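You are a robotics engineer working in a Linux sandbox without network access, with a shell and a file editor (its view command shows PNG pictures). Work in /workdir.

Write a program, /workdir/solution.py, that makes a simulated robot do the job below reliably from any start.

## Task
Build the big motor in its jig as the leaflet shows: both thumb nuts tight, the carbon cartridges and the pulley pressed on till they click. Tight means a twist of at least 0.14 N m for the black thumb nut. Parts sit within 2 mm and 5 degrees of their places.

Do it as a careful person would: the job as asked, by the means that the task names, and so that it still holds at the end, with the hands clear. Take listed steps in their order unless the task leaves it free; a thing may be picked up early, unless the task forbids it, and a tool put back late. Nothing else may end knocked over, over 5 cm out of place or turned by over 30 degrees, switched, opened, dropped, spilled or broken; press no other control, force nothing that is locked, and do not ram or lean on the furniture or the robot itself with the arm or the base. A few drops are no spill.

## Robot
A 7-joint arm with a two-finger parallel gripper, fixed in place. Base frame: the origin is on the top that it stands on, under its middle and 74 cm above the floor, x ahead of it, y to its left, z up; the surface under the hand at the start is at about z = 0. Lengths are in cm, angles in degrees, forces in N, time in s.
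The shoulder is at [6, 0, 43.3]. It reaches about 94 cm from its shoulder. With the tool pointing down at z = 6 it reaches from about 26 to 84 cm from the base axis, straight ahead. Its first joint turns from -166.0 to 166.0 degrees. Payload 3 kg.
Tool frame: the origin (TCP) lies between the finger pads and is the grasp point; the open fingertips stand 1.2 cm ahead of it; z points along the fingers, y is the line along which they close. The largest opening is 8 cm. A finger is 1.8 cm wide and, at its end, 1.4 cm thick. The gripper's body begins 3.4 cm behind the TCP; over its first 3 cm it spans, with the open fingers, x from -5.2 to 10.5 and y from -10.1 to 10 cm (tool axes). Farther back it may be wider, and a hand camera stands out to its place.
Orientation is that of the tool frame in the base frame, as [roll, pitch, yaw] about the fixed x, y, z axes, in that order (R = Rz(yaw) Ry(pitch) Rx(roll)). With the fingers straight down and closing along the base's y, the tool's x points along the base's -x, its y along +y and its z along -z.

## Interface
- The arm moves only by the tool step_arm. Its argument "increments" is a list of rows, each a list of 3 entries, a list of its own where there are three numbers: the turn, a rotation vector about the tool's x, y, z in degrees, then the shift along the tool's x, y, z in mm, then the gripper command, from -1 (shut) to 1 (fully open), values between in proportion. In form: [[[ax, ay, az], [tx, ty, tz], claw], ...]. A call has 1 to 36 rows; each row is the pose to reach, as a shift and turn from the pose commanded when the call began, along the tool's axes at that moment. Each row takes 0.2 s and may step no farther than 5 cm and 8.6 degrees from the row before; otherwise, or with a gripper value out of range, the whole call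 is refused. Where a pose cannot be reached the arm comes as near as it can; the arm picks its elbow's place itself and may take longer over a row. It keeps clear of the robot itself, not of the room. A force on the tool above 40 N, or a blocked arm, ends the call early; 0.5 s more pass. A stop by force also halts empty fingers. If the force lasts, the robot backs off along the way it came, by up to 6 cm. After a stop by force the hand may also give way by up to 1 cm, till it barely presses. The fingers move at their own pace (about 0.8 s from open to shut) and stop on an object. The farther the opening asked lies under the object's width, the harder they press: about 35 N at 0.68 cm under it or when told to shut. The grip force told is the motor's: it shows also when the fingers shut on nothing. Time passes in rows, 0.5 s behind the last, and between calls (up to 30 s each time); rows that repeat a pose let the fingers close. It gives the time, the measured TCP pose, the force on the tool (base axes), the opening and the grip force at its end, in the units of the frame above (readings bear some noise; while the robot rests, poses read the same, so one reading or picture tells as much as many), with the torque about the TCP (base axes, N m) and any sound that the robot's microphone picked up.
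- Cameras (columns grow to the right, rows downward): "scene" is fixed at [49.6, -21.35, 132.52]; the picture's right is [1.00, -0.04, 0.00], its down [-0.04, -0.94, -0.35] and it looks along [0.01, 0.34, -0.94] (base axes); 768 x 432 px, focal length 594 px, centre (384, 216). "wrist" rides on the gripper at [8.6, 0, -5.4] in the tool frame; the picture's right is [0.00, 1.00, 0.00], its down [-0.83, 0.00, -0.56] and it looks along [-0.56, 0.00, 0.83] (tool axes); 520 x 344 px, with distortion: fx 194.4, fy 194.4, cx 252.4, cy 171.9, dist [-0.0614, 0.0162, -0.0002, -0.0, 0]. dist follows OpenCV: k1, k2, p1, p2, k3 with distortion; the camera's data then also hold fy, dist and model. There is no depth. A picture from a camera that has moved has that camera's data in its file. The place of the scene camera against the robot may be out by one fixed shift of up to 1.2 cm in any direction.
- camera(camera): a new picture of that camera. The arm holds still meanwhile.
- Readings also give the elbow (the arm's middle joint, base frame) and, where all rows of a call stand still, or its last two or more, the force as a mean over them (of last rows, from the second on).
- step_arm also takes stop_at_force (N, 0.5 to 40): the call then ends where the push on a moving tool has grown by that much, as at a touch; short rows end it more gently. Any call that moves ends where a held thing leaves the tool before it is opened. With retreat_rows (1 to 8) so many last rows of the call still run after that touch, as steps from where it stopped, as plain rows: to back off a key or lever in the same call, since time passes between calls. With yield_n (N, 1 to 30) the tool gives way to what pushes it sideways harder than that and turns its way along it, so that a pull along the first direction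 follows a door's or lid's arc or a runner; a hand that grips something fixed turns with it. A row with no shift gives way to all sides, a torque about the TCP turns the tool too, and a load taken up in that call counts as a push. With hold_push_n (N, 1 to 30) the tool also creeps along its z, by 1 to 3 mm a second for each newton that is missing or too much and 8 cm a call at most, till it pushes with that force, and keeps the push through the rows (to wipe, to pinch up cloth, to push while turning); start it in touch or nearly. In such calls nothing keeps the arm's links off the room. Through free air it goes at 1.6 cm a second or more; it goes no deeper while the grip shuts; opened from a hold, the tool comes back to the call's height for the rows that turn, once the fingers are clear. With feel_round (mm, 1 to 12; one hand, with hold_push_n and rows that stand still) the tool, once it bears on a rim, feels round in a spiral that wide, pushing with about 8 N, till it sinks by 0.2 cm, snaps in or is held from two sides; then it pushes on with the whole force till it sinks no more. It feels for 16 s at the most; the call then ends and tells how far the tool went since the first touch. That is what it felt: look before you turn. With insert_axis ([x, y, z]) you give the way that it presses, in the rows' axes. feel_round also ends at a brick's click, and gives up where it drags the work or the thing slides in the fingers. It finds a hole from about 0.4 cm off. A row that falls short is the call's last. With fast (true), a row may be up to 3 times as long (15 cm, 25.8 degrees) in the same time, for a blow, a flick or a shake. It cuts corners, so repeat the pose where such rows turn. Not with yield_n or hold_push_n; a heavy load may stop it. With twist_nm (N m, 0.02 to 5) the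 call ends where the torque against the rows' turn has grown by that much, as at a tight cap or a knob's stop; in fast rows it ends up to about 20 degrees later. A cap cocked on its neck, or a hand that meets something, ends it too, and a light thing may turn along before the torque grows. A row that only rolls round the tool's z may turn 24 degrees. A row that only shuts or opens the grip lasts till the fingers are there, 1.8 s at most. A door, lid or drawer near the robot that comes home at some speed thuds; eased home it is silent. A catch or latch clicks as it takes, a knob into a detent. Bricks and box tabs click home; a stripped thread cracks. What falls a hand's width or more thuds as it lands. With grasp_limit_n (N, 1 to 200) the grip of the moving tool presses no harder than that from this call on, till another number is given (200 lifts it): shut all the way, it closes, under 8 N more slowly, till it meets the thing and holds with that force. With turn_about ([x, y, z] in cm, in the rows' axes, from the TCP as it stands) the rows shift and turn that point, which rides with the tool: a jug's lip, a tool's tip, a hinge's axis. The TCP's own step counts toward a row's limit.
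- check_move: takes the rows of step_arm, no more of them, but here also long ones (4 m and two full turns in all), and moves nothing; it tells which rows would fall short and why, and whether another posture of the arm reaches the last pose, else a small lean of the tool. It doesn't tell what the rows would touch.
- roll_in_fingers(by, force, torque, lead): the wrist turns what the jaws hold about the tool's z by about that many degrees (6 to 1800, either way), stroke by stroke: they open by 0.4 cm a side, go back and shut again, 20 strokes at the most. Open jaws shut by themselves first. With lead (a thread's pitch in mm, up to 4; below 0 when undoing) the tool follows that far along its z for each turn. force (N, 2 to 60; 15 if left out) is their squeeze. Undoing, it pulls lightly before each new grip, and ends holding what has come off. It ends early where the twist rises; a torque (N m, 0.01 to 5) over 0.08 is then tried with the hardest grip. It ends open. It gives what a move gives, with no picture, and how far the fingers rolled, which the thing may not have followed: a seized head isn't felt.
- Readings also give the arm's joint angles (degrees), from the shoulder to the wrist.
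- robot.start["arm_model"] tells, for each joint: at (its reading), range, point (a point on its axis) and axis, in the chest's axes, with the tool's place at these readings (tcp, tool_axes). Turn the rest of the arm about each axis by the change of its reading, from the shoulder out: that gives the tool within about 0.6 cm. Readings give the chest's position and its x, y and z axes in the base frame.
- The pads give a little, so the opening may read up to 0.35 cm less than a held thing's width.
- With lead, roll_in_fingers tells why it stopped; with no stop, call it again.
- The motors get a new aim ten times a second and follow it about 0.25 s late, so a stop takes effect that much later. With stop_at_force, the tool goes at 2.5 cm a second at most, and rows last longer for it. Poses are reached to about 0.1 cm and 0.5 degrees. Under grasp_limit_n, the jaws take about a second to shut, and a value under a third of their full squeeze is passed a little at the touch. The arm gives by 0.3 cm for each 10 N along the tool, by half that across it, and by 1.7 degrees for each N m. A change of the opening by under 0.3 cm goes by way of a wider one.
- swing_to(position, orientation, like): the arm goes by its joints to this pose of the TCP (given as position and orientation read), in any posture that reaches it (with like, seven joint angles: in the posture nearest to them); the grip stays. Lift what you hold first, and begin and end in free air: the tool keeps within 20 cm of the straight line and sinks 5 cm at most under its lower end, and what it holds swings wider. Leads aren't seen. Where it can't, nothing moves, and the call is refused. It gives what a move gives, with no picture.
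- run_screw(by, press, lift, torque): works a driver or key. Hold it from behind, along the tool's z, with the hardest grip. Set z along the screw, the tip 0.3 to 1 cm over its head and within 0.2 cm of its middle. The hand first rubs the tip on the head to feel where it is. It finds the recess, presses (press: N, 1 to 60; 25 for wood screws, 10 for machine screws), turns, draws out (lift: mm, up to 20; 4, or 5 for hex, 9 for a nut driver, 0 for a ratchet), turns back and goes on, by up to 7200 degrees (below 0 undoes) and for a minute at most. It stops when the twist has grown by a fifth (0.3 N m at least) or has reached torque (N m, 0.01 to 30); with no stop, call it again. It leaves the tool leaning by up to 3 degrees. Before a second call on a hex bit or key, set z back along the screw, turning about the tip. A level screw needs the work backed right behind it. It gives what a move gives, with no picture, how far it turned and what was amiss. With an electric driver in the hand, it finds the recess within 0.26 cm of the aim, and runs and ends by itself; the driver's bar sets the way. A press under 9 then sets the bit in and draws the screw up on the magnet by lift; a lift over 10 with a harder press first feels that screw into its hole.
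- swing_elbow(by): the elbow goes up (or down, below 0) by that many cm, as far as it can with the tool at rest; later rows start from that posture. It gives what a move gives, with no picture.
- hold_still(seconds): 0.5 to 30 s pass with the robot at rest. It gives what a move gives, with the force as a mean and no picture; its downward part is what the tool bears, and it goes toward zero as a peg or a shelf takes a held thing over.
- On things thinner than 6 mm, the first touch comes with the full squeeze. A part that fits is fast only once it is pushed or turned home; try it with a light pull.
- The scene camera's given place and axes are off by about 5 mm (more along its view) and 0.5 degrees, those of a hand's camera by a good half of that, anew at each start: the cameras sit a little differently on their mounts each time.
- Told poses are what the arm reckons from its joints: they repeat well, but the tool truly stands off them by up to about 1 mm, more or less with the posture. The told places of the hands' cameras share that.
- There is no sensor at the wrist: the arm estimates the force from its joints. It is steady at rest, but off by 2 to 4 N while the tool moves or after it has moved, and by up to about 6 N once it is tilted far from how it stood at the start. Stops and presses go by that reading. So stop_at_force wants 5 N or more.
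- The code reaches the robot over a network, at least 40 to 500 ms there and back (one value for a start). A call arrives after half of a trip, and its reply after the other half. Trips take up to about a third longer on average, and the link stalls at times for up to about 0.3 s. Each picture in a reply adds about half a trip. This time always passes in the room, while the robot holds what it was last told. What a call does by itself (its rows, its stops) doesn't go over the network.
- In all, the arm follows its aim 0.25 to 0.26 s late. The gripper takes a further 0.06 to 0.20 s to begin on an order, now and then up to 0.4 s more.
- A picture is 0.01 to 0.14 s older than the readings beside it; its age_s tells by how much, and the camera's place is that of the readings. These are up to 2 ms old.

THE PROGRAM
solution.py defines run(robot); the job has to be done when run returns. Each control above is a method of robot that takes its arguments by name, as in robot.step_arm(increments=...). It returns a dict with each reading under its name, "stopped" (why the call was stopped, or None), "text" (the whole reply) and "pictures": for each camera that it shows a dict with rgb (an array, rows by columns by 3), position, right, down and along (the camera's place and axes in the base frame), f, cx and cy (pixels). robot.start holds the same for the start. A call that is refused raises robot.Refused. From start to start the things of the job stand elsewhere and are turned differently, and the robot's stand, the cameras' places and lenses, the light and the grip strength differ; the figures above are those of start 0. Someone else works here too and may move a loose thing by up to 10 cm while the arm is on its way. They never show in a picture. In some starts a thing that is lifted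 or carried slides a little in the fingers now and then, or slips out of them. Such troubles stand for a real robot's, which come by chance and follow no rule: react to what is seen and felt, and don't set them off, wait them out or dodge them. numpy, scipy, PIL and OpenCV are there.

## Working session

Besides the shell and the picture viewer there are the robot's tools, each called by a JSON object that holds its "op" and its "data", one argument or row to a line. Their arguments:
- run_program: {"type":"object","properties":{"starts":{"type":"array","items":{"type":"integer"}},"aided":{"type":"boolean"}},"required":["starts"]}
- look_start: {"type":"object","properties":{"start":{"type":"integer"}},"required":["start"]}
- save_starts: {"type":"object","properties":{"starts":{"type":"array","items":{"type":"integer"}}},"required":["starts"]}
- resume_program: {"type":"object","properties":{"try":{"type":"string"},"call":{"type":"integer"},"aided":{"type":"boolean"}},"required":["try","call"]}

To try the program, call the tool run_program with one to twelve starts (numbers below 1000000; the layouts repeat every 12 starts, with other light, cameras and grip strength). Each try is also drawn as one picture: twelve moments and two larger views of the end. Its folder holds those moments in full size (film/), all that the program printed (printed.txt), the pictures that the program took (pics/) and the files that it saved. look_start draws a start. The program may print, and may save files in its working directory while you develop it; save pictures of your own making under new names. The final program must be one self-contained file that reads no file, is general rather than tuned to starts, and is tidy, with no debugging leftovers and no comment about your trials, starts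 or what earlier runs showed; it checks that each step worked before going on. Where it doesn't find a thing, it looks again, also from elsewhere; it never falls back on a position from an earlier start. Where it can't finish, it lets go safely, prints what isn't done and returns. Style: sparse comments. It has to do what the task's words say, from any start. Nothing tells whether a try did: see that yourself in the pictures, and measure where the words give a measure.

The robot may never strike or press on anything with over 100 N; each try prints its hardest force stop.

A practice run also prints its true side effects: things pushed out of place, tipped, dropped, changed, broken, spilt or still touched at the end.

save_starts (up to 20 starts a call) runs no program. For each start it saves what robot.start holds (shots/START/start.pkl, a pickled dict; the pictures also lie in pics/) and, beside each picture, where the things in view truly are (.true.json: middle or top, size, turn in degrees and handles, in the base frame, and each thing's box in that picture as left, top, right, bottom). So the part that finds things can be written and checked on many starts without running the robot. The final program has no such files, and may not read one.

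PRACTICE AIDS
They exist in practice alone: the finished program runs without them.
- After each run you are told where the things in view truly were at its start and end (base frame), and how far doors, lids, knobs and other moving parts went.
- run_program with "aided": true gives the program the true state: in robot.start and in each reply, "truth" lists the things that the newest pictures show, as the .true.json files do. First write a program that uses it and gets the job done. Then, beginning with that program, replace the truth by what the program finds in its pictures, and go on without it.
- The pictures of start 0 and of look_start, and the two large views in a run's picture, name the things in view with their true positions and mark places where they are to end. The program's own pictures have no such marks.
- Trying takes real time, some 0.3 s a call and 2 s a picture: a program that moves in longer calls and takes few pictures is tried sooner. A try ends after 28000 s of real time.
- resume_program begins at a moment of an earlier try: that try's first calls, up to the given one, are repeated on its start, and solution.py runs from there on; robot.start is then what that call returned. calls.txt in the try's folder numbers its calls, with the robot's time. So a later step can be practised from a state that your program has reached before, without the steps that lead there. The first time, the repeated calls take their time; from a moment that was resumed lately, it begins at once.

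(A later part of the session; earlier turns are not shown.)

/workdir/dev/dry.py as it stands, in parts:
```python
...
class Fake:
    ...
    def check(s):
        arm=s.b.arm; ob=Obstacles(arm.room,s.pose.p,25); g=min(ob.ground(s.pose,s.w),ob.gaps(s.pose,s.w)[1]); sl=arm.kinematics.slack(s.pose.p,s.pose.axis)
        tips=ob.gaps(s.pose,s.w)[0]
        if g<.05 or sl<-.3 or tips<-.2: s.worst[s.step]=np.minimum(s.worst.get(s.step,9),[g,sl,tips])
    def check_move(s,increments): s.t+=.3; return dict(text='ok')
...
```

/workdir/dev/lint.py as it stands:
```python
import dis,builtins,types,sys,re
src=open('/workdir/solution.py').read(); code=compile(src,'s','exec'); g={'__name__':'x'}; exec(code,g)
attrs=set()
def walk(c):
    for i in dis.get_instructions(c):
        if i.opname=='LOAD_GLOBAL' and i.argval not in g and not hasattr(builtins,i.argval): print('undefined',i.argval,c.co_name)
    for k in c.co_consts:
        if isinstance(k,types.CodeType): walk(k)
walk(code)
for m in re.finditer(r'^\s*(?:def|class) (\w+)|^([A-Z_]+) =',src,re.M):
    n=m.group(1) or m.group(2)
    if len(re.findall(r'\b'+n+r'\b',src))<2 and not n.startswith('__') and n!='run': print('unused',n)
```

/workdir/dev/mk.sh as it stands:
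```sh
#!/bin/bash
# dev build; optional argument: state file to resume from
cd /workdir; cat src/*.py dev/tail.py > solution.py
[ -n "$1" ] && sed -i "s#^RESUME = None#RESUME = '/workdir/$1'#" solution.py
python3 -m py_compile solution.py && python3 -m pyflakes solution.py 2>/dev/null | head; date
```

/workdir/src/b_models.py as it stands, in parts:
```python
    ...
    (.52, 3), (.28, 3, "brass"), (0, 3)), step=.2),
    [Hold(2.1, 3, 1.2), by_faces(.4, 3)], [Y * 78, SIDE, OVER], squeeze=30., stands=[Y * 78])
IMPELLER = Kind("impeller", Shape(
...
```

```bash
cd /workdir && sed -i 's/squeeze=30., stands=\[Y \* 78\])/squeeze=30., stands=[Y * 78, Y * 135])/' src/b_models.py && export OMP_NUM_THREADS=1 && (timeout 250 python3 dev/chain.py 5 30 12 13 > /tmp/c1.txt 2>&1 & for L in 0 2 6 7 8 9 10 4; do timeout 200 python3 dev/dry.py $L 2>&1 | cut -c1-250; done; wait); cat /tmp/c1.txt; dev/mk.sh; python3 dev/lint.py
```

```text
The motor is built.
L 0 t 976 calls 383 cpu 17 {'lower bearing': '[0.28 9.00 -0.25]', 'spacer': '[-0.03 9.00 0.44]', 'end plate': '[-0.02 9.00 0.40]', 'upper bearing': '[1.48 9.00 -0.25]', 'second thumb nut': '[-0.31 4.48 0.60]', 'first carbon cartridge': '[0.73 9.00 -0
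The motor is built.
L 2 t 941 calls 370 cpu 16 {'lower bearing': '[0.28 9.00 -0.25]', 'spacer': '[-0.02 9.00 0.43]', 'end plate': '[-0.02 9.00 0.40]', 'upper bearing': '[1.48 9.00 -0.25]', 'second carbon cartridge': '[0.73 9.00 -0.30]', 'pulley': '[1.80 9.00 -0.45]'}
The motor is built.
L 6 t 1076 calls 412 cpu 20 {'lower bearing': '[0.28 9.00 -0.25]', 'blue pole piece': '[-0.21 9.00 0.60]', 'spacer': '[-0.02 9.00 0.55]', 'end plate': '[-0.02 9.00 0.40]', 'upper bearing': '[1.48 9.00 -0.25]', 'first carbon cartridge': '[0.73 9.00 -0
The motor is built.
L 7 t 969 calls 372 cpu 19 {'lower bearing': '[0.28 9.00 -0.25]', 'spacer': '[-0.02 9.00 0.55]', 'end plate': '[-0.02 9.00 0.40]', 'upper bearing': '[1.48 9.00 -0.25]', 'first carbon cartridge': '[1.61 9.00 -0.23]', 'second carbon cartridge': '[1.63 
The motor is built.
L 8 t 1057 calls 400 cpu 22 {'lower bearing': '[0.28 9.00 -0.25]', 'red pole piece': '[-0.46 9.00 -0.03]', 'spacer': '[-0.06 9.00 0.15]', 'end plate': '[-0.02 9.00 0.40]', 'upper bearing': '[1.48 9.00 -0.25]', 'first carbon cartridge': '[0.73 9.00 -0
The motor is built.
L 9 t 998 calls 385 cpu 20 {'lower bearing': '[0.28 9.00 -0.25]', 'red pole piece': '[-0.04 9.00 0.60]', 'spacer': '[-0.02 9.00 0.55]', 'end plate': '[-0.03 9.00 0.40]', 'upper bearing': '[1.48 9.00 -0.25]', 'first carbon cartridge': '[1.13 9.00 -0.4
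The motor is built.
L 10 t 932 calls 370 cpu 17 {'lower bearing': '[0.28 9.00 -0.25]', 'spacer': '[-0.02 9.00 0.43]', 'end plate': '[-0.02 9.00 0.40]', 'upper bearing': '[1.48 9.00 -0.25]', 'first carbon cartridge': '[0.73 9.00 -0.30]', 'second carbon cartridge': '[0.73
The motor is built.
L 4 t 1005 calls 384 cpu 18 {'lower bearing': '[0.28 9.00 -0.25]', 'spacer': '[-0.02 9.00 0.55]', 'end plate': '[-0.02 9.00 0.40]', 'upper bearing': '[1.48 9.00 -0.25]', 'second thumb nut': '[-0.15 9.00 0.60]', 'first carbon cartridge': '[0.73 9.00 -
4 L 0 first carbon cartridge [-1.  0.  0.] [10.4  3.1  2.4] 1.0 ['STUCK'] 4
22 L 1 second carbon cartridge [-0.98  0.    0.21] [7.6 4.1 2.4] 1.8 ['STUCK'] 7
ok 28 of 30 moves [ 0 14 11  3]
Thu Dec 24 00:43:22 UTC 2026
```

```bash
cd /workdir && sed -e "s/        if g<.05 or sl<-.3 or tips<-.2: /        if g<-.08: print(s.step,[f.name for f in traceback.extract_stack()[4:-2]],s.pose.p.round(1),round(angle(s.pose.axis,-Z)),round(s.w,1),round(ob.ground(s.pose,s.w),2),np.round(ob.gaps(s.pose,s.w),2),(s.pose(finger_corners(s.w))[:,2]-arm.room.floor(s.pose(finger_corners(s.w)))).min().round(2),body_distance(s.pose.local(ob.edge)).round(2))\n        if 0: /" dev/dry.py > /tmp/dry2.py; for L in 0 8 6 4; do python3 /tmp/dry2.py $L 2>&1 | cut -c1-220; done
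```

```text
second thumb nut ['fetch', 'put_down', 'let_go', 'fingers', 'go', 'follow'] [60.  10.4  1.2] 50 3.2 -0.31 [0.6  1.07] -0.31 0.48
second thumb nut ['fetch', 'put_down', 'let_go', 'go', 'follow'] [60.  10.4  1.2] 50 3.2 -0.31 [0.6  1.07] -0.31 0.48
The motor is built.
L 0 t 976 calls 383 cpu 19 {}
red pole piece ['fetch', 'put_down', 'let_go', 'fingers', 'go', 'follow'] [ 39.  -24.9   1.1] 18 5.4 -0.33 [0.6 2. ] -0.33 1.51
red pole piece ['fetch', 'put_down', 'let_go', 'go', 'follow'] [ 39.  -24.9   1.1] 18 5.4 -0.33 [0.6 2. ] -0.33 1.51
red pole piece ['fetch', 'put_down', 'let_go', 'fingers', 'go', 'follow'] [ 40.4 -25.2   2. ] 60 4.8 -0.46 [0.6  0.54] 0.67 0.7
red pole piece ['fetch', 'put_down', 'let_go', 'go', 'follow'] [ 40.4 -25.2   2. ] 60 4.8 -0.46 [0.6  0.54] 0.67 0.7
The motor is built.
L 8 t 1057 calls 400 cpu 26 {}
blue pole piece ['fetch', 'put_down', 'let_go', 'fingers', 'go', 'follow'] [46.4  7.1  1.3] 24 5.4 -0.21 [0.6 2. ] -0.21 2.0
blue pole piece ['fetch', 'put_down', 'let_go', 'go', 'follow'] [46.4  7.1  1.3] 24 5.4 -0.21 [0.6 2. ] -0.21 2.0
blue pole piece ['fetch', 'put_down', 'let_go', 'fingers', 'go', 'follow'] [46.8  6.5  2.3] 60 4.8 -0.16 [0.6 2. ] 0.97 2.0
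blue pole piece ['fetch', 'put_down', 'let_go', 'go', 'follow'] [46.8  6.5  2.3] 60 4.8 -0.16 [0.6 2. ] 0.97 2.0
The motor is built.
L 6 t 1076 calls 412 cpu 21 {}
second thumb nut ['fetch', 'put_down', 'let_go', 'fingers', 'go', 'follow'] [46.1  1.8  1.3] 32 3.2 -0.15 [0.6 2. ] -0.15 2.0
second thumb nut ['fetch', 'put_down', 'let_go', 'go', 'follow'] [46.1  1.8  1.3] 32 3.2 -0.15 [0.6 2. ] -0.15 2.0
The motor is built.
L 4 t 1005 calls 384 cpu 19 {}
```

{"op": "run_program", "data": {
  "starts": [72,73,74,75,76,77,78,79,80,81,82,83],
  "aided": true
}}

```text
start 72: the program ran to its end; ended at 1267 s after 814 calls; force stops 0; side effects: none; picture: runs/025_start72/film.png
truly, at the start (base frame, cm): red pole piece middle [25.6, 30.2, 3.9], turned -120.0 degrees; blue pole piece middle [48.7, 18.0, 3.9], turned -174.0 degrees; ball bearing middle [33.5, 21.0, 3.0], turned 0.0 degrees; ball bearing middle [58.5, 21.0, 3.0], turned 0.0 degrees; armature middle [42.2, 44.2, 7.3], turned -89.0 degrees; steel motor housing middle [21.6, 40.0, 4.8], turned 43.0 degrees; brass spacer middle [25.6, 18.0, 2.6], turned -11.0 degrees; motor end plate middle [33.2, 37.3, 2.5], turned 56.0 degrees; white impeller middle [64.4, 45.8, 2.7], turned -91.0 degrees; black thumb nut middle [68.0, 15.2, 1.0], turned -94.0 degrees; black thumb nut middle [56.6, 45.6, 2.5], turned -115.0 degrees; carbon cartridge middle [56.4, 28.0, 3.3], turned -33.0 degrees; carbon cartridge middle [66.6, 41.2, 3.3], turned -4.0 degrees; brass pulley middle [84.2, 19.5, 0.7], turned -113.0 degrees; big motor board middle [46.0, 32.5, 2.6], turned 0.0 degrees; leaflet middle [40.0, 60.5, 13.3], turned 0.0 degrees
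truly, at the end (base frame, cm): red pole piece middle [38.4, 7.5, 2.1], turned -119.0 degrees; blue pole piece middle [46.0, 23.9, 4.9], turned 0.0 degrees; ball bearing middle [46.0, 25.4, 3.3], turned -37.0 degrees; ball bearing middle [58.5, 20.9, 3.0], turned 0.0 degrees; armature middle [42.2, 44.1, 7.3], turned -89.0 degrees; steel motor housing middle [21.6, 39.9, 4.8], turned 43.0 degrees; brass spacer middle [25.6, 17.9, 2.6], turned -11.0 degrees; motor end plate middle [33.2, 37.2, 2.5], turned 56.0 degrees; white impeller middle [64.4, 45.7, 2.7], turned -91.0 degrees; black thumb nut middle [68.0, 15.2, 1.0], turned -94.0 degrees; black thumb nut middle [56.6, 45.5, 2.5], turned -115.0 degrees; carbon cartridge middle [56.4, 27.9, 3.3], turned -33.0 degrees; carbon cartridge middle [66.6, 41.1, 3.3], turned -4.0 degrees; brass pulley middle [84.2, 19.5, 0.7], turned -113.0 degrees; motor end bell middle [46.0, 25.4, 6.2], turned 0.0 degrees; big motor board middle [46.0, 32.4, 2.6], turned 0.0 degrees
red pole piece: the red pole piece doesn't go in.
red pole piece: the red pole piece doesn't go in.
red pole piece: the red pole piece doesn't go in.
red pole piece: the red pole piece doesn't go in.
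red pole piece: the red pole piece doesn't go in.
red pole piece: the red pole piece doesn't go in.
Not done: red pole piece, armature, spacer, housing, end plate, upper bearing, first thumb nut, second thumb nut, first thumb nut tight, second thumb nut tight, first carbon cartridge, second carbon cartridge, impeller, pulley

start 73: the program ran to its end; ended at 585 s after 323 calls; force stops 0; side effects: none; picture: runs/025_start73/film.png
truly, at the start (base frame, cm): red pole piece middle [47.3, 7.0, 0.6], turned -3.0 degrees; blue pole piece middle [10.4, 22.3, 3.9], turned 165.0 degrees; ball bearing middle [33.5, 16.0, 3.0], turned 0.0 degrees; ball bearing middle [58.5, 16.0, 3.0], turned 0.0 degrees; armature middle [27.9, 33.4, 7.3], turned -147.0 degrees; steel motor housing middle [34.5, 8.1, 3.0], turned 43.0 degrees; brass spacer middle [37.9, 25.3, 2.6], turned -167.0 degrees; motor end plate middle [49.0, 33.5, 2.5], turned 165.0 degrees; white impeller middle [57.3, 8.5, 0.9], turned 135.0 degrees; black thumb nut middle [56.5, 40.7, 2.5], turned 79.0 degrees; black thumb nut middle [79.5, 24.2, 2.5], turned 32.0 degrees; carbon cartridge middle [40.8, 27.8, 3.3], turned 142.0 degrees; carbon cartridge middle [55.7, 22.3, 3.3], turned 23.0 degrees; brass pulley middle [73.9, 36.4, 2.5], turned 97.0 degrees; motor end bell middle [46.0, 20.5, 6.2], turned 0.0 degrees
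truly, at the end (base frame, cm): red pole piece middle [47.3, 7.0, 0.6], turned -3.0 degrees; blue pole piece middle [39.6, 8.8, 0.6], turned -84.0 degrees; ball bearing middle [46.0, 20.5, 3.3], turned -35.0 degrees; ball bearing middle [58.5, 16.0, 3.0], turned 0.0 degrees; armature middle [27.9, 33.4, 7.3], turned -147.0 degrees; steel motor housing middle [34.4, 8.1, 3.0], turned 44.0 degrees; brass spacer middle [37.9, 25.3, 2.6], turned -167.0 degrees; motor end plate middle [49.0, 33.5, 2.5], turned 165.0 degrees; white impeller middle [57.3, 8.5, 0.9], turned 135.0 degrees; black thumb nut middle [56.5, 40.7, 2.5], turned 79.0 degrees; black thumb nut middle [79.5, 24.2, 2.5], turned 32.0 degrees; carbon cartridge middle [40.8, 27.8, 3.3], turned 142.0 degrees; carbon cartridge middle [55.7, 22.3, 3.3], turned 23.0 degrees; brass pulley middle [73.9, 36.4, 2.5], turned 97.0 degrees; motor end bell middle [46.0, 20.5, 6.2], turned 0.0 degrees; big motor board middle [46.0, 27.5, 2.6], turned 0.0 degrees
blue pole piece: the blue pole piece slipped out of the fingers.
blue pole piece: the blue pole piece can't be gripped where it is.
blue pole piece: the blue pole piece can't be gripped where it is.
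blue pole piece: the blue pole piece can't be gripped where it is.
blue pole piece: the blue pole piece can't be gripped where it is.
blue pole piece: the blue pole piece can't be gripped where it is.
Not done: blue pole piece, red pole piece, armature, spacer, housing, end plate, upper bearing, first thumb nut, second thumb nut, first thumb nut tight, second thumb nut tight, first carbon cartridge, second carbon cartridge, impeller, pulley

start 74: the program ran to its end; ended at 1142 s after 705 calls; force stops 0; side effects: none; picture: runs/025_start74/film.png
truly, at the start (base frame, cm): red pole piece middle [43.2, 25.4, 3.9], turned -3.0 degrees; blue pole piece middle [20.2, 28.5, 3.9], turned 142.0 degrees; ball bearing middle [38.5, 11.0, 3.0], turned 0.0 degrees; ball bearing middle [63.5, 11.0, 3.0], turned 0.0 degrees; armature middle [63.0, 4.5, 5.5], turned 79.0 degrees; brass spacer middle [50.7, 3.4, 0.8], turned 82.0 degrees; motor end plate middle [59.6, 28.9, 2.5], turned 2.0 degrees; white impeller middle [74.8, 14.3, 2.7], turned -41.0 degrees; black thumb nut middle [42.0, 3.5, 0.7], turned -108.0 degrees; black thumb nut middle [86.8, 14.4, 2.5], turned -23.0 degrees; carbon cartridge middle [48.4, 9.5, 3.3], turned 78.0 degrees; carbon cartridge middle [58.0, 9.1, 3.3], turned -105.0 degrees; brass pulley middle [46.5, 4.1, 0.7], turned 10.0 degrees; motor end bell middle [51.0, 15.5, 6.2], turned 0.0 degrees; big motor board middle [51.0, 22.5, 2.6], turned 0.0 degrees
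truly, at the end (base frame, cm): steel motor housing middle [51.0, 15.5, 5.4], turned -26.0 degrees; motor end plate middle [51.1, 15.5, 9.1], turned -1.0 degrees; white impeller middle [51.1, 15.5, 11.0], turned -54.0 degrees; black thumb nut middle [47.7, 15.5, 10.1], turned 161.0 degrees; black thumb nut middle [54.3, 15.5, 10.1], turned -58.0 degrees; carbon cartridge middle [51.0, 13.4, 9.3], turned -105.0 degrees; brass pulley middle [51.1, 15.5, 12.6], turned -1.0 degrees; motor end bell middle [51.0, 15.5, 6.2], turned 0.0 degrees; big motor board middle [51.0, 22.5, 2.6], turned 0.0 degrees; leaflet middle [44.5, 51.0, 13.3], turned -1.0 degrees
lower bearing: the ball bearing slipped out of the fingers.
The motor is built.

start 75: the program ran to its end; ended at 1667 s after 987 calls; force stops 0; side effects: none; picture: runs/025_start75/film.png
truly, at the start (base frame, cm): red pole piece middle [38.0, 7.4, 2.1], turned 147.0 degrees; blue pole piece middle [32.8, 30.1, 3.9], turned 62.0 degrees; ball bearing middle [38.5, 16.0, 3.0], turned 0.0 degrees; ball bearing middle [63.5, 16.0, 3.0], turned 0.0 degrees; armature middle [16.6, 31.0, 7.3], turned 44.0 degrees; steel motor housing middle [40.8, 34.7, 4.8], turned 82.0 degrees; brass spacer middle [23.4, 9.9, 0.8], turned 98.0 degrees; motor end plate middle [78.7, 37.7, 2.5], turned 46.0 degrees; white impeller middle [86.6, 23.2, 2.7], turned 145.0 degrees; black thumb nut middle [71.9, 19.0, 2.5], turned 42.0 degrees; black thumb nut middle [85.0, 13.2, 2.5], turned -2.0 degrees; carbon cartridge middle [50.4, 15.2, 3.3], turned 155.0 degrees; carbon cartridge middle [80.1, 22.8, 3.3], turned 96.0 degrees; brass pulley middle [50.7, 7.6, 0.7], turned 43.0 degrees; motor end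 bell middle [51.0, 20.5, 6.2], turned 0.0 degrees; big motor board middle [51.0, 27.5, 2.6], turned 0.0 degrees
truly, at the end (base frame, cm): steel motor housing middle [51.0, 20.5, 5.4], turned 47.0 degrees; motor end plate middle [51.1, 20.5, 9.1], turned 0.0 degrees; white impeller middle [51.1, 20.5, 11.0], turned 175.0 degrees; black thumb nut middle [47.7, 20.5, 10.1], turned -97.0 degrees; black thumb nut middle [54.3, 20.5, 10.1], turned -41.0 degrees; carbon cartridge middle [51.1, 18.4, 9.3], turned 136.0 degrees; brass pulley middle [51.1, 20.5, 12.6], turned 63.0 degrees; motor end bell middle [51.0, 20.5, 6.2], turned 0.0 degrees; big motor board middle [51.0, 27.5, 2.6], turned 0.0 degrees; leaflet middle [42.3, 54.9, 13.3], turned 0.0 degrees
blue pole piece: the blue pole piece doesn't go in.
housing: the motor housing slipped out of the fingers.
end plate: the end plate doesn't go in.
The motor is built.

start 76: the program ran to its end; ended at 1431 s after 891 calls; force stops 0; side effects: none; picture: runs/025_start76/film.png
truly, at the start (base frame, cm): red pole piece middle [31.8, 19.7, 3.9], turned -21.0 degrees; blue pole piece middle [24.9, 30.7, 3.9], turned 24.0 degrees; ball bearing middle [38.5, 16.0, 3.0], turned 0.0 degrees; ball bearing middle [63.5, 16.0, 3.0], turned 0.0 degrees; armature middle [37.6, 30.5, 7.3], turned -155.0 degrees; steel motor housing middle [33.0, 8.8, 3.0], turned 174.0 degrees; brass spacer middle [45.3, 34.5, 2.6], turned 123.0 degrees; motor end plate middle [63.9, 33.8, 2.5], turned -87.0 degrees; white impeller middle [54.7, 9.2, 0.9], turned -18.0 degrees; black thumb nut middle [47.1, 29.9, 2.5], turned -150.0 degrees; black thumb nut middle [78.4, 7.9, 0.7], turned -158.0 degrees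; carbon cartridge middle [52.1, 33.5, 3.3], turned -130.0 degrees; carbon cartridge middle [76.0, 35.5, 3.3], turned 30.0 degrees; brass pulley middle [80.8, 33.0, 2.5], turned 18.0 degrees; motor end bell middle [51.0, 20.5, 6.2], turned 0.0 degrees; big motor board middle [51.0, 27.5, 2.6], turned 0.0 degrees
truly, at the end (base frame, cm): ball bearing middle [51.0, 20.4, 9.7], turned -31.0 degrees; steel motor housing middle [51.0, 20.5, 5.4], turned -126.0 degrees; motor end plate middle [51.0, 20.4, 9.1], turned 180.0 degrees; white impeller middle [51.0, 20.5, 11.0], turned -61.0 degrees; black thumb nut middle [47.7, 20.5, 10.1], turned -141.0 degrees; black thumb nut middle [54.3, 20.5, 10.1], turned -134.0 degrees; carbon cartridge middle [51.0, 18.4, 9.3], turned 47.0 degrees; brass pulley middle [51.0, 20.4, 12.6], turned 58.0 degrees; motor end bell middle [51.0, 20.5, 6.2], turned 0.0 degrees; big motor board middle [51.0, 27.5, 2.6], turned 0.0 degrees; leaflet middle [45.0, 55.5, 13.3], turned 0.0 degrees
red pole piece: the red pole piece doesn't go in.
housing: the motor housing slipped out of the fingers.
The motor is built.

start 77: the program ran to its end; ended at 1777 s after 906 calls; force stops 0; side effects: none; picture: runs/025_start77/film.png
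truly, at the start (base frame, cm): red pole piece middle [23.4, 25.8, 3.9], turned 45.0 degrees; blue pole piece middle [43.4, 39.1, 3.9], turned 117.0 degrees; ball bearing middle [38.5, 21.0, 3.0], turned 0.0 degrees; ball bearing middle [63.5, 21.0, 3.0], turned 0.0 degrees; armature middle [27.0, 16.9, 7.3], turned 72.0 degrees; steel motor housing middle [21.9, 37.0, 4.8], turned 98.0 degrees; brass spacer middle [51.9, 19.3, 2.6], turned 164.0 degrees; motor end plate middle [73.0, 30.4, 2.5], turned -93.0 degrees; white impeller middle [86.9, 20.5, 2.7], turned -168.0 degrees; black thumb nut middle [56.5, 39.9, 2.5], turned 61.0 degrees; black thumb nut middle [56.2, 34.5, 2.5], turned -4.0 degrees; carbon cartridge middle [49.2, 44.8, 3.3], turned 46.0 degrees; carbon cartridge middle [47.4, 37.2, 3.3], turned 138.0 degrees; brass pulley middle [56.2, 16.8, 2.5], turned 71.0 degrees; motor end bell middle [51.0, 25.5, 6.2], turned 0.0 degrees
truly, at the end (base frame, cm): steel motor housing middle [51.0, 25.4, 5.4], turned 54.0 degrees; motor end plate middle [51.1, 25.4, 9.1], turned 179.0 degrees; white impeller middle [51.1, 25.4, 11.0], turned -138.0 degrees; black thumb nut middle [54.3, 25.4, 10.1], turned -67.0 degrees; black thumb nut middle [47.7, 25.5, 10.1], turned -151.0 degrees; carbon cartridge middle [51.0, 23.4, 9.3], turned 47.0 degrees; brass pulley middle [51.1, 25.4, 12.6], turned -1.0 degrees; motor end bell middle [51.0, 25.4, 6.2], turned 0.0 degrees; big motor board middle [51.0, 32.5, 2.6], turned 0.0 degrees; leaflet middle [41.4, 60.3, 13.3], turned 1.0 degrees
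housing: the motor housing slipped out of the fingers.
housing: the motor housing slipped out of the fingers.
end plate: the end plate doesn't go in.
The motor is built.

start 78: the program ran to its end; ended at 1379 s after 762 calls; force stops 1, the hardest at 40 N; side effects: none; picture: runs/025_start78/film.png
truly, at the start (base frame, cm): red pole piece middle [64.6, 15.0, 2.1], turned -47.0 degrees; blue pole piece middle [22.1, 11.5, 0.6], turned -15.0 degrees; ball bearing middle [38.5, 21.0, 3.0], turned 0.0 degrees; ball bearing middle [63.5, 21.0, 3.0], turned 0.0 degrees; armature middle [39.3, 13.5, 5.5], turned -167.0 degrees; steel motor housing middle [56.9, 11.3, 2.6], turned 0.0 degrees; brass spacer middle [17.4, 35.5, 2.6], turned 18.0 degrees; motor end plate middle [39.8, 35.7, 2.5], turned -172.0 degrees; white impeller middle [73.9, 45.5, 2.7], turned 17.0 degrees; black thumb nut middle [51.6, 33.8, 2.5], turned 0.0 degrees; black thumb nut middle [81.7, 15.1, 0.7], turned 4.0 degrees; carbon cartridge middle [53.7, 39.6, 3.3], turned 74.0 degrees; carbon cartridge middle [66.4, 31.8, 3.3], turned 127.0 degrees; brass pulley middle [58.4, 35.6, 2.5], turned 169.0 degrees; motor end bell middle [51.0, 25.5, 6.2], turned 0.0 degrees; big motor board middle [51.0, 32.5, 2.6], turned 0.0 degrees
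truly, at the end (base frame, cm): steel motor housing middle [51.0, 25.5, 5.4], turned 165.0 degrees; motor end plate middle [51.0, 25.4, 9.1], turned 180.0 degrees; white impeller middle [51.0, 25.4, 11.0], turned 27.0 degrees; black thumb nut middle [47.7, 25.5, 10.1], turned 24.0 degrees; black thumb nut middle [54.3, 25.5, 10.1], turned -79.0 degrees; carbon cartridge middle [51.0, 23.4, 9.3], turned 147.0 degrees; brass pulley middle [51.0, 25.4, 12.6], turned 149.0 degrees; motor end bell middle [51.0, 25.5, 6.2], turned 0.0 degrees; big motor board middle [51.0, 32.5, 2.6], turned 0.0 degrees; leaflet middle [45.0, 60.5, 13.3], turned 0.0 degrees
The motor is built.

start 79: the program ran to its end; ended at 1106 s after 673 calls; force stops 0; side effects: none; picture: runs/025_start79/film.png
truly, at the start (base frame, cm): red pole piece middle [18.1, 28.8, 3.9], turned -62.0 degrees; blue pole piece middle [32.2, 14.0, 2.1], turned 136.0 degrees; ball bearing middle [38.5, 21.0, 3.0], turned 0.0 degrees; ball bearing middle [63.5, 21.0, 3.0], turned 0.0 degrees; armature middle [23.8, 24.6, 7.3], turned 177.0 degrees; steel motor housing middle [46.7, 39.1, 4.8], turned 135.0 degrees; brass spacer middle [40.9, 39.7, 2.6], turned -77.0 degrees; motor end plate middle [72.7, 39.4, 2.5], turned -55.0 degrees; white impeller middle [74.0, 11.2, 0.9], turned -83.0 degrees; black thumb nut middle [73.7, 25.3, 2.5], turned -70.0 degrees; black thumb nut middle [64.7, 41.7, 2.5], turned 74.0 degrees; carbon cartridge middle [59.6, 24.9, 3.3], turned -119.0 degrees; carbon cartridge middle [80.8, 36.9, 3.3], turned -170.0 degrees; brass pulley middle [57.4, 12.9, 0.7], turned -147.0 degrees; leaflet middle [44.2, 60.4, 13.3], turned 2.0 degrees
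truly, at the end (base frame, cm): steel motor housing middle [51.0, 25.5, 5.4], turned 108.0 degrees; motor end plate middle [51.1, 25.5, 9.1], turned 179.0 degrees; white impeller middle [51.1, 25.5, 11.0], turned -93.0 degrees; black thumb nut middle [54.3, 25.5, 10.1], turned -168.0 degrees; black thumb nut middle [47.7, 25.5, 10.1], turned -74.0 degrees; carbon cartridge middle [51.0, 23.4, 9.3], turned -109.0 degrees; brass pulley middle [51.1, 25.5, 12.6], turned -137.0 degrees; motor end bell middle [51.0, 25.5, 6.2], turned 0.0 degrees; big motor board middle [51.0, 32.5, 2.6], turned 0.0 degrees; leaflet middle [44.2, 60.4, 13.3], turned 2.0 degrees
The motor is built.

start 80: the program ran to its end; ended at 1543 s after 977 calls; force stops 0; side effects: none; picture: runs/025_start80/film.png
truly, at the start (base frame, cm): red pole piece middle [29.5, -6.9, 1.5], turned -134.0 degrees; blue pole piece middle [45.0, -19.5, 3.9], turned 179.0 degrees; ball bearing middle [35.0, -5.3, 3.0], turned -45.0 degrees; ball bearing middle [52.7, -23.0, 3.0], turned -45.0 degrees; armature middle [29.5, 20.2, 7.3], turned -140.0 degrees; steel motor housing middle [41.3, 9.9, 4.8], turned -2.0 degrees; motor end plate middle [58.1, -9.4, 2.5], turned -135.0 degrees; white impeller middle [52.3, -4.7, 2.7], turned -27.0 degrees; black thumb nut middle [62.3, -38.4, 2.5], turned -136.0 degrees; black thumb nut middle [68.7, -2.1, 2.5], turned -22.0 degrees; carbon cartridge middle [64.1, -11.8, 3.3], turned -152.0 degrees; carbon cartridge middle [76.2, -26.2, 3.3], turned 13.0 degrees; brass pulley middle [78.1, -34.2, 0.7], turned -40.0 degrees; motor end bell middle [47.0, -11.0, 6.2], turned -45.0 degrees; big motor board middle [52.0, -6.0, 2.6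], turned -45.0 degrees
truly, at the end (base frame, cm): steel motor housing middle [47.0, -10.9, 5.4], turned -44.0 degrees; motor end plate middle [47.0, -11.0, 9.1], turned 134.0 degrees; white impeller middle [47.1, -11.0, 11.0], turned -48.0 degrees; black thumb nut middle [49.3, -13.3, 10.1], turned 176.0 degrees; black thumb nut middle [44.7, -8.6, 10.1], turned -166.0 degrees; carbon cartridge middle [45.6, -12.4, 9.3], turned 35.0 degrees; brass pulley middle [47.1, -11.0, 12.6], turned 48.0 degrees; motor end bell middle [47.0, -10.9, 6.2], turned -45.0 degrees; big motor board middle [52.0, -6.0, 2.6], turned -45.0 degrees; leaflet middle [62.9, 22.8, 13.3], turned -44.0 degrees
housing: the motor housing slipped out of the fingers.
The motor is built.

start 81: the program ran to its end; ended at 1314 s after 736 calls; force stops 0; side effects: none; picture: runs/025_start81/film.png
truly, at the start (base frame, cm): red pole piece middle [26.7, 8.8, 3.9], turned -70.0 degrees; blue pole piece middle [42.6, -1.0, 3.9], turned 55.0 degrees; ball bearing middle [35.0, -5.3, 3.0], turned -45.0 degrees; ball bearing middle [52.7, -23.0, 3.0], turned -45.0 degrees; armature middle [40.3, 11.7, 7.3], turned 117.0 degrees; steel motor housing middle [54.3, -1.8, 4.8], turned 45.0 degrees; motor end plate middle [69.6, -26.7, 3.1], turned -59.0 degrees; white impeller middle [42.5, -17.2, 2.7], turned 74.0 degrees; black thumb nut middle [75.1, -32.7, 2.5], turned 163.0 degrees; black thumb nut middle [54.4, -37.8, 0.7], turned -75.0 degrees; carbon cartridge middle [54.7, -14.3, 3.3], turned -159.0 degrees; carbon cartridge middle [57.6, -23.2, 3.3], turned 77.0 degrees; brass pulley middle [79.7, -21.0, 2.5], turned -40.0 degrees; motor end bell middle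 [47.0, -11.0, 6.2], turned -45.0 degrees; big motor board middle [52.0, -6.0, 2.6], turned -45.0 degrees
truly, at the end (base frame, cm): steel motor housing middle [47.0, -11.0, 5.4], turned 19.0 degrees; motor end plate middle [47.0, -11.0, 9.1], turned -46.0 degrees; white impeller middle [47.0, -11.0, 11.0], turned 29.0 degrees; black thumb nut middle [49.3, -13.3, 10.1], turned 47.0 degrees; black thumb nut middle [44.7, -8.6, 10.1], turned -173.0 degrees; carbon cartridge middle [45.6, -12.5, 9.3], turned 102.0 degrees; brass pulley middle [47.0, -11.0, 12.6], turned -36.0 degrees; motor end bell middle [47.0, -11.0, 6.2], turned -45.0 degrees; big motor board middle [52.0, -6.0, 2.6], turned -45.0 degrees; leaflet middle [66.2, 18.6, 13.3], turned -44.0 degrees
The motor is built.

start 82: the program ran to its end; ended at 1390 s after 794 calls; force stops 0; side effects: none; picture: runs/025_start82/film.png
truly, at the start (base frame, cm): red pole piece middle [26.0, 36.7, 3.9], turned -11.0 degrees; blue pole piece middle [26.2, 29.0, 3.9], turned -167.0 degrees; ball bearing middle [33.5, 21.0, 3.0], turned 0.0 degrees; ball bearing middle [58.5, 21.0, 3.0], turned 0.0 degrees; armature middle [35.7, 39.9, 7.3], turned 95.0 degrees; steel motor housing middle [48.9, 42.9, 4.8], turned -63.0 degrees; brass spacer middle [37.3, 27.6, 2.6], turned -67.0 degrees; motor end plate middle [72.3, 34.7, 2.5], turned 88.0 degrees; white impeller middle [46.4, 31.9, 2.7], turned 176.0 degrees; black thumb nut middle [61.0, 17.4, 2.5], turned -103.0 degrees; black thumb nut middle [84.4, 22.7, 0.7], turned -156.0 degrees; carbon cartridge middle [41.9, 43.3, 3.3], turned -68.0 degrees; carbon cartridge middle [80.3, 20.7, 3.3], turned -162.0 degrees;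 brass pulley middle [67.3, 15.1, 0.7], turned -116.0 degrees; motor end bell middle [46.0, 25.5, 6.2], turned 0.0 degrees; big motor board middle [46.0, 32.5, 2.6], turned 0.0 degrees
truly, at the end (base frame, cm): ball bearing middle [46.1, 25.4, 9.7], turned -54.0 degrees; steel motor housing middle [46.0, 25.5, 5.4], turned -94.0 degrees; motor end plate middle [46.1, 25.4, 9.1], turned 0.0 degrees; white impeller middle [46.1, 25.4, 11.0], turned 107.0 degrees; black thumb nut middle [42.7, 25.5, 10.1], turned -173.0 degrees; black thumb nut middle [49.3, 25.5, 10.1], turned 175.0 degrees; carbon cartridge middle [46.1, 27.5, 9.3], turned -77.0 degrees; carbon cartridge middle [46.1, 23.4, 9.3], turned -133.0 degrees; brass pulley middle [46.1, 25.4, 12.6], turned -127.0 degrees; motor end bell middle [46.0, 25.5, 6.2], turned 0.0 degrees; big motor board middle [46.0, 32.5, 2.6], turned 0.0 degrees; leaflet middle [40.0, 60.5, 13.3], turned 0.0 degrees
The motor is built.

start 83: the program ran to its end; ended at 1504 s after 820 calls; force stops 0; side effects: none; picture: runs/025_start83/film.png
truly, at the start (base frame, cm): red pole piece middle [28.6, 12.0, 3.9], turned 6.0 degrees; blue pole piece middle [38.2, 28.6, 3.9], turned 143.0 degrees; ball bearing middle [38.5, 11.0, 3.0], turned 0.0 degrees; ball bearing middle [63.5, 11.0, 3.0], turned 0.0 degrees; armature middle [33.2, 0.4, 2.2], turned 140.0 degrees; steel motor housing middle [26.7, 22.3, 4.8], turned -124.0 degrees; motor end plate middle [56.3, 33.8, 2.5], turned 176.0 degrees; white impeller middle [86.9, 18.1, 2.7], turned -127.0 degrees; black thumb nut middle [58.9, 14.9, 2.5], turned 36.0 degrees; black thumb nut middle [45.9, 4.9, 0.7], turned -64.0 degrees; carbon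 cartridge middle [44.2, 12.7, 3.3], turned 1.0 degrees; carbon cartridge middle [78.3, 23.4, 3.3], turned -98.0 degrees; brass pulley middle [63.3, 4.1, 0.7], turned 167.0 degrees; motor end bell middle [51.0, 15.5, 6.2], turned 0.0 degrees; big motor board middle [51.0, 22.5, 2.6], turned 0.0 degrees
truly, at the end (base frame, cm): steel motor housing middle [51.0, 15.5, 5.4], turned -163.0 degrees; motor end plate middle [51.0, 15.4, 9.1], turned 0.0 degrees; white impeller middle [51.0, 15.4, 11.0], turned -95.0 degrees; black thumb nut middle [47.7, 15.5, 10.1], turned -44.0 degrees; black thumb nut middle [54.3, 15.5, 10.1], turned -176.0 degrees; carbon cartridge middle [51.0, 13.4, 9.3], turned -70.0 degrees; brass pulley middle [51.0, 15.4, 12.6], turned 158.0 degrees; motor end bell middle [51.0, 15.5, 6.2], turned 0.0 degrees; big motor board middle [51.0, 22.5, 2.6], turned 0.0 degrees; leaflet middle [40.6, 50.6, 13.3], turned 2.0 degrees
red pole piece: the red pole piece doesn't go in.
spacer: the brass spacer slipped out of the fingers.
The motor is built.
```

```bash
cd /workdir && for s in 75 76 77 80; do echo == $s; grep -B9 'TROUBLE the motor housing slipped' runs/025_start$s/log.txt | cut -c1-260; done
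```

```text
== 75
 verify 46 [0.02 -0.00 0.02] 0.40 [0.00 -0.00 0.40] 0.33 [-0.01 0.01 0.81] 0.48 q [0.39 0.29] #65
  TRUE [0.08 -0.09 0.04] -162.00 0 #65
STEP 5 housing call 415 t 670.90 cpu 94.53 MB 486 [-28, 34, 47, 134, -50, 32, 10] #65
 exam [-0.07 -0.05 -0.07] tilt 0.11 q 0.45 h 0.68 0.71 279 last [-0.01 0.01 -0.01] #66
 plan True w 5.30 ov 0.48 lean -0.11 0.00 lean 0.00 1.93 [51.02 20.49 3.06] #66
  study 0.66 0.64 0.65 0.63 False 2 #67
 exam [0.01 0.06 0.02] tilt 0.11 q 0.44 h 0.66 0.75 278 last [-0.00 0.03 -0.01] #67
 grip [0.00 0.00 0.03] 5.24 5.30 [-0.50 1.30 1.50] #67
   STOPPED stopped in row 8: the held thing left the tool; the commanded pose is now the measured one #67
TROUBLE the motor housing slipped out of the fingers 695.00 stopped in row 8: the held thing left the tool; the commanded pose is now the measured one [-37.0, 33.2, 64.9, 135.1, -48.8, 40.7, -4.3] #67
== 76
  TRUE [0.07 -0.07 0.01] 73.00 0 #58
STEP 5 housing call 360 t 513.10 cpu 76.20 MB 494 [-12, 26, 32, 136, -33, 26, -2] #58
 exam [0.09 0.11 0.00] tilt 0.27 q 0.65 h 0.85 0.85 229 last [-0.00 0.00 -0.00] #59
 plan True w 5.30 ov 0.52 lean 6.07 0.53 lean 6.00 2.24 [50.93 20.47 3.09] #59
  study 0.78 0.76 0.78 0.75 False 2 #60
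 exam [0.01 0.01 0.00] tilt 0.26 q 0.57 h 0.78 0.74 289 last [0.01 0.00 -0.01] #60
 grip [-0.08 -0.05 0.00] 5.17 5.30 [0.40 -0.40 0.30] #60
   HEARD thud 535.90 #60
   STOPPED heard: thud | stopped in row 13: the held thing left the tool; the commanded pose is now the measured one #60
TROUBLE the motor housing slipped out of the fingers 535.90 heard: thud | stopped in row 13: the held thing left the tool; the commanded pose is now the measured one [-34.6, 20.8, 56.2, 138.4, -30.7, 41.3, -0.8] #60
== 77
 verify 50 [0.03 0.01 0.00] 0.62 [0.02 -0.01 0.35] 0.55 [0.02 0.01 0.81] 0.45 q [0.43 0.29] #46
  TRUE [0.01 0.05 -0.00] 174.00 0 #46
STEP 5 housing call 257 t 478.40 cpu 67.51 MB 455 [7, 26, 20, 132, -21, 24, -35] #46
 exam [-0.01 0.04 -0.07] tilt 0.10 q 0.45 h 0.78 0.78 280 last [-0.01 -0.00 -0.00] #47
 plan True w 5.30 ov 0.48 lean -0.10 0.00 lean 0.00 1.93 [50.99 25.45 3.10] #47
  study 0.76 0.74 0.76 0.74 False 2 #48
 exam [0.01 0.00 -0.02] tilt 0.05 q 0.43 h 0.76 0.74 290 last [0.01 -0.00 -0.00] #48
 grip [0.02 0.03 0.03] 5.17 5.30 [-0.30 -0.80 2.00] #48
   STOPPED stopped in row 1: the held thing left the tool; the commanded pose is now the measured one #48
TROUBLE the motor housing slipped out of the fingers 504.00 stopped in row 1: the held thing left the tool; the commanded pose is now the measured one [32.0, 26.9, 23.8, 147.5, -54.1, 12.9, -3.6] #48
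STEP 5 housing call 273 t 510.90 cpu 70.33 MB 455 [20, 18, 38, 152, -39, 17, -16] #48
 found motor housing [22.35 37.28 4.81] 0.05 0.50 #50
 exam [-0.02 -0.03 -0.03] tilt 0.12 q 0.44 h 0.75 0.76 281 last [-0.00 0.00 -0.00] #51
 plan True w 5.30 ov 0.48 lean 0.12 0.01 lean 0.00 1.93 [50.99 25.45 3.10] #51
  study 0.76 0.74 0.76 0.74 False 2 #52
 exam [-0.00 0.02 -0.02] tilt 0.11 q 0.45 h 0.76 0.77 288 last [-0.00 0.02 -0.01] #52
 grip [-0.00 0.05 0.00] 5.21 5.30 [0.80 -0.40 0.90] #52
   STOPPED stopped in row 7: the held thing left the tool; the commanded pose is now the measured one #52
TROUBLE the motor housing slipped out of the fingers 548.00 stopped in row 7: the held thing left the tool; the commanded pose is now the measured one [-2.7, 10.2, 58.5, 150.7, -20.4, 25.5, -31.4] #52
== 80
 verify 45 [0.04 0.00 -0.01] 0.65 [0.03 0.00 0.41] 0.43 [0.01 -0.02 0.77] 0.43 q [0.49 0.27] #78
  TRUE [-0.00 -0.07 0.04] -70.00 0 #78
STEP 5 housing call 478 t 722.40 cpu 132.94 MB 501 [-22, 15, 7, 147, -54, 24, -50] #78
 exam [-0.02 -0.03 -0.02] tilt 0.08 q 0.48 h 0.67 0.67 279 last [-0.00 0.00 0.00] #79
 plan True w 5.30 ov 0.48 lean 0.08 0.00 lean 0.00 1.93 [47.05 -10.95 3.06] #79
  study 0.69 0.66 0.68 0.66 False 2 #80
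 exam [-0.02 0.02 -0.06] tilt 0.10 q 0.52 h 0.69 0.72 286 last [-0.00 -0.00 -0.00] #80
 grip [-0.01 -0.04 0.00] 5.21 5.30 [-0.30 -0.20 1.80] #80
   STOPPED stopped in row 7: the held thing left the tool; the commanded pose is now the measured one #80
TROUBLE the motor housing slipped out of the fingers 742.20 stopped in row 7: the held thing left the tool; the commanded pose is now the measured one [-50.3, -0.7, 56.1, 159.1, 2.5, 21.0, -41.3] #80
```

```bash
cd /workdir && awk '/^STEP 2/{n++} n==1' runs/025_start72/log.txt | cut -c1-150 | head -70
```

```text
STEP 2 red pole piece call 198 t 329.40 cpu 60.20 MB 263 [21, 18, 9, 145, -4, 17, 56] #33
 exam [-0.12 -0.11 -0.00] tilt 0.10 q 0.86 h 0.78 0.78 111 last [-0.00 0.00 0.00] #34
 plan True w 0.77 ov 1.20 lean -0.10 0.06 lean 0.00 0.72 [46.04 25.49 2.75] #34
  study 0.77 0.69 0.79 0.70 False 2 #35
 exam [-0.03 0.05 0.11] tilt 0.25 q 0.78 h 0.77 0.82 162 last [-0.01 0.01 0.01] #35
 grip [0.01 -0.00 0.02] 0.77 0.77 [-1.10 -1.40 0.40] #35
 inhand 1.43 0.89 [0.01 0.04 0.41] [0.17 -0.04 1.60] w 0.77 #36
 anchor [-0.01 -0.00 0.01] -0.26 #36
 inhand 1.48 0.90 [0.02 0.00 -0.01] [-0.01 0.16 0.19] w 0.77 #37
 anchor [0.00 -0.00 0.02] -0.10 #37
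 inhand 1.36 0.84 [0.00 -0.01 -0.00] [0.24 -0.26 0.04] w 0.77 #38
 anchor [-0.04 0.02 -0.01] -0.16 #38
  slide 0.10 0.42 0.41 #38
  slide 0 0.42 0.42 #38
  slide -0.08 0.42 0.42 #38
  slide -0.16 0.42 0.24 #38
 inhand 1.30 0.84 [0.03 -0.01 -0.01] [0.43 0.62 -0.04] w 0.74 #39
 anchor [-0.08 0.05 0.06] -0.12 #39
  down? 0.20 0.12 #39
 inhand 1.36 0.83 [-0.02 0.00 -0.00] [0.02 -0.21 0.14] w 0.74 #40
 anchor [-0.09 0.06 0.03] -0.13 #40
  slide 0.10 0.49 0.48 #40
  slide 0 0.49 0.48 #40
  slide -0.08 0.49 0.47 #40
  slide -0.16 0.49 0.47 #40
  slide -0.24 0.49 0.46 #40
 inhand 1.30 0.83 [-0.02 -0.00 -0.00] [0.18 -0.44 -0.64] w 0.74 #41
 anchor [-0.01 0.02 0.02] -0.10 #41
  down? 0.45 0.12 #41
 inhand 1.34 0.86 [0.02 -0.01 -0.01] [0.58 0.39 0.01] w 0.74 #42
 anchor [-0.08 0.02 -0.03] -0.10 #42
  slide 0.10 0.47 0.45 #42
  slide 0 0.47 0.41 #42
  slide -0.08 0.47 0.41 #42
  slide -0.16 0.47 0.36 #42
 inhand 1.28 0.85 [0.03 -0.02 0.00] [0.03 0.29 0.66] w 0.74 #43
 anchor [-0.04 0.03 0.04] -0.13 #43
  down? 0.21 0.12 #43
 inhand 1.36 0.84 [-0.01 0.00 0.00] [-0.05 0.08 -0.01] w 0.74 #44
 anchor [-0.04 0.04 0.04] -0.20 #44
  slide 0.10 0.53 0.53 #44
  slide 0 0.53 0.49 #44
  slide -0.08 0.53 0.49 #44
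  slide -0.16 0.53 0.40 #44
 inhand 1.32 0.85 [-0.01 0.01 0.00] [-0.13 -0.16 -0.11] w 0.74 #45
 anchor [0.01 0.01 0.00] -0.13 #45
  down? 0.19 0.12 #45
TROUBLE the red pole piece doesn't go in 470.60 stopped in row 7: the force on the tool changed by as much as was asked; the commanded pose now lies o
 inhand 1.50 0.90 [0.00 0.00 -0.01] [0.14 -0.03 0.03] w 0.74 #46
 put [-0.03 -0.03 0.15] [-0.40 -2.80 -1.20] #46
```

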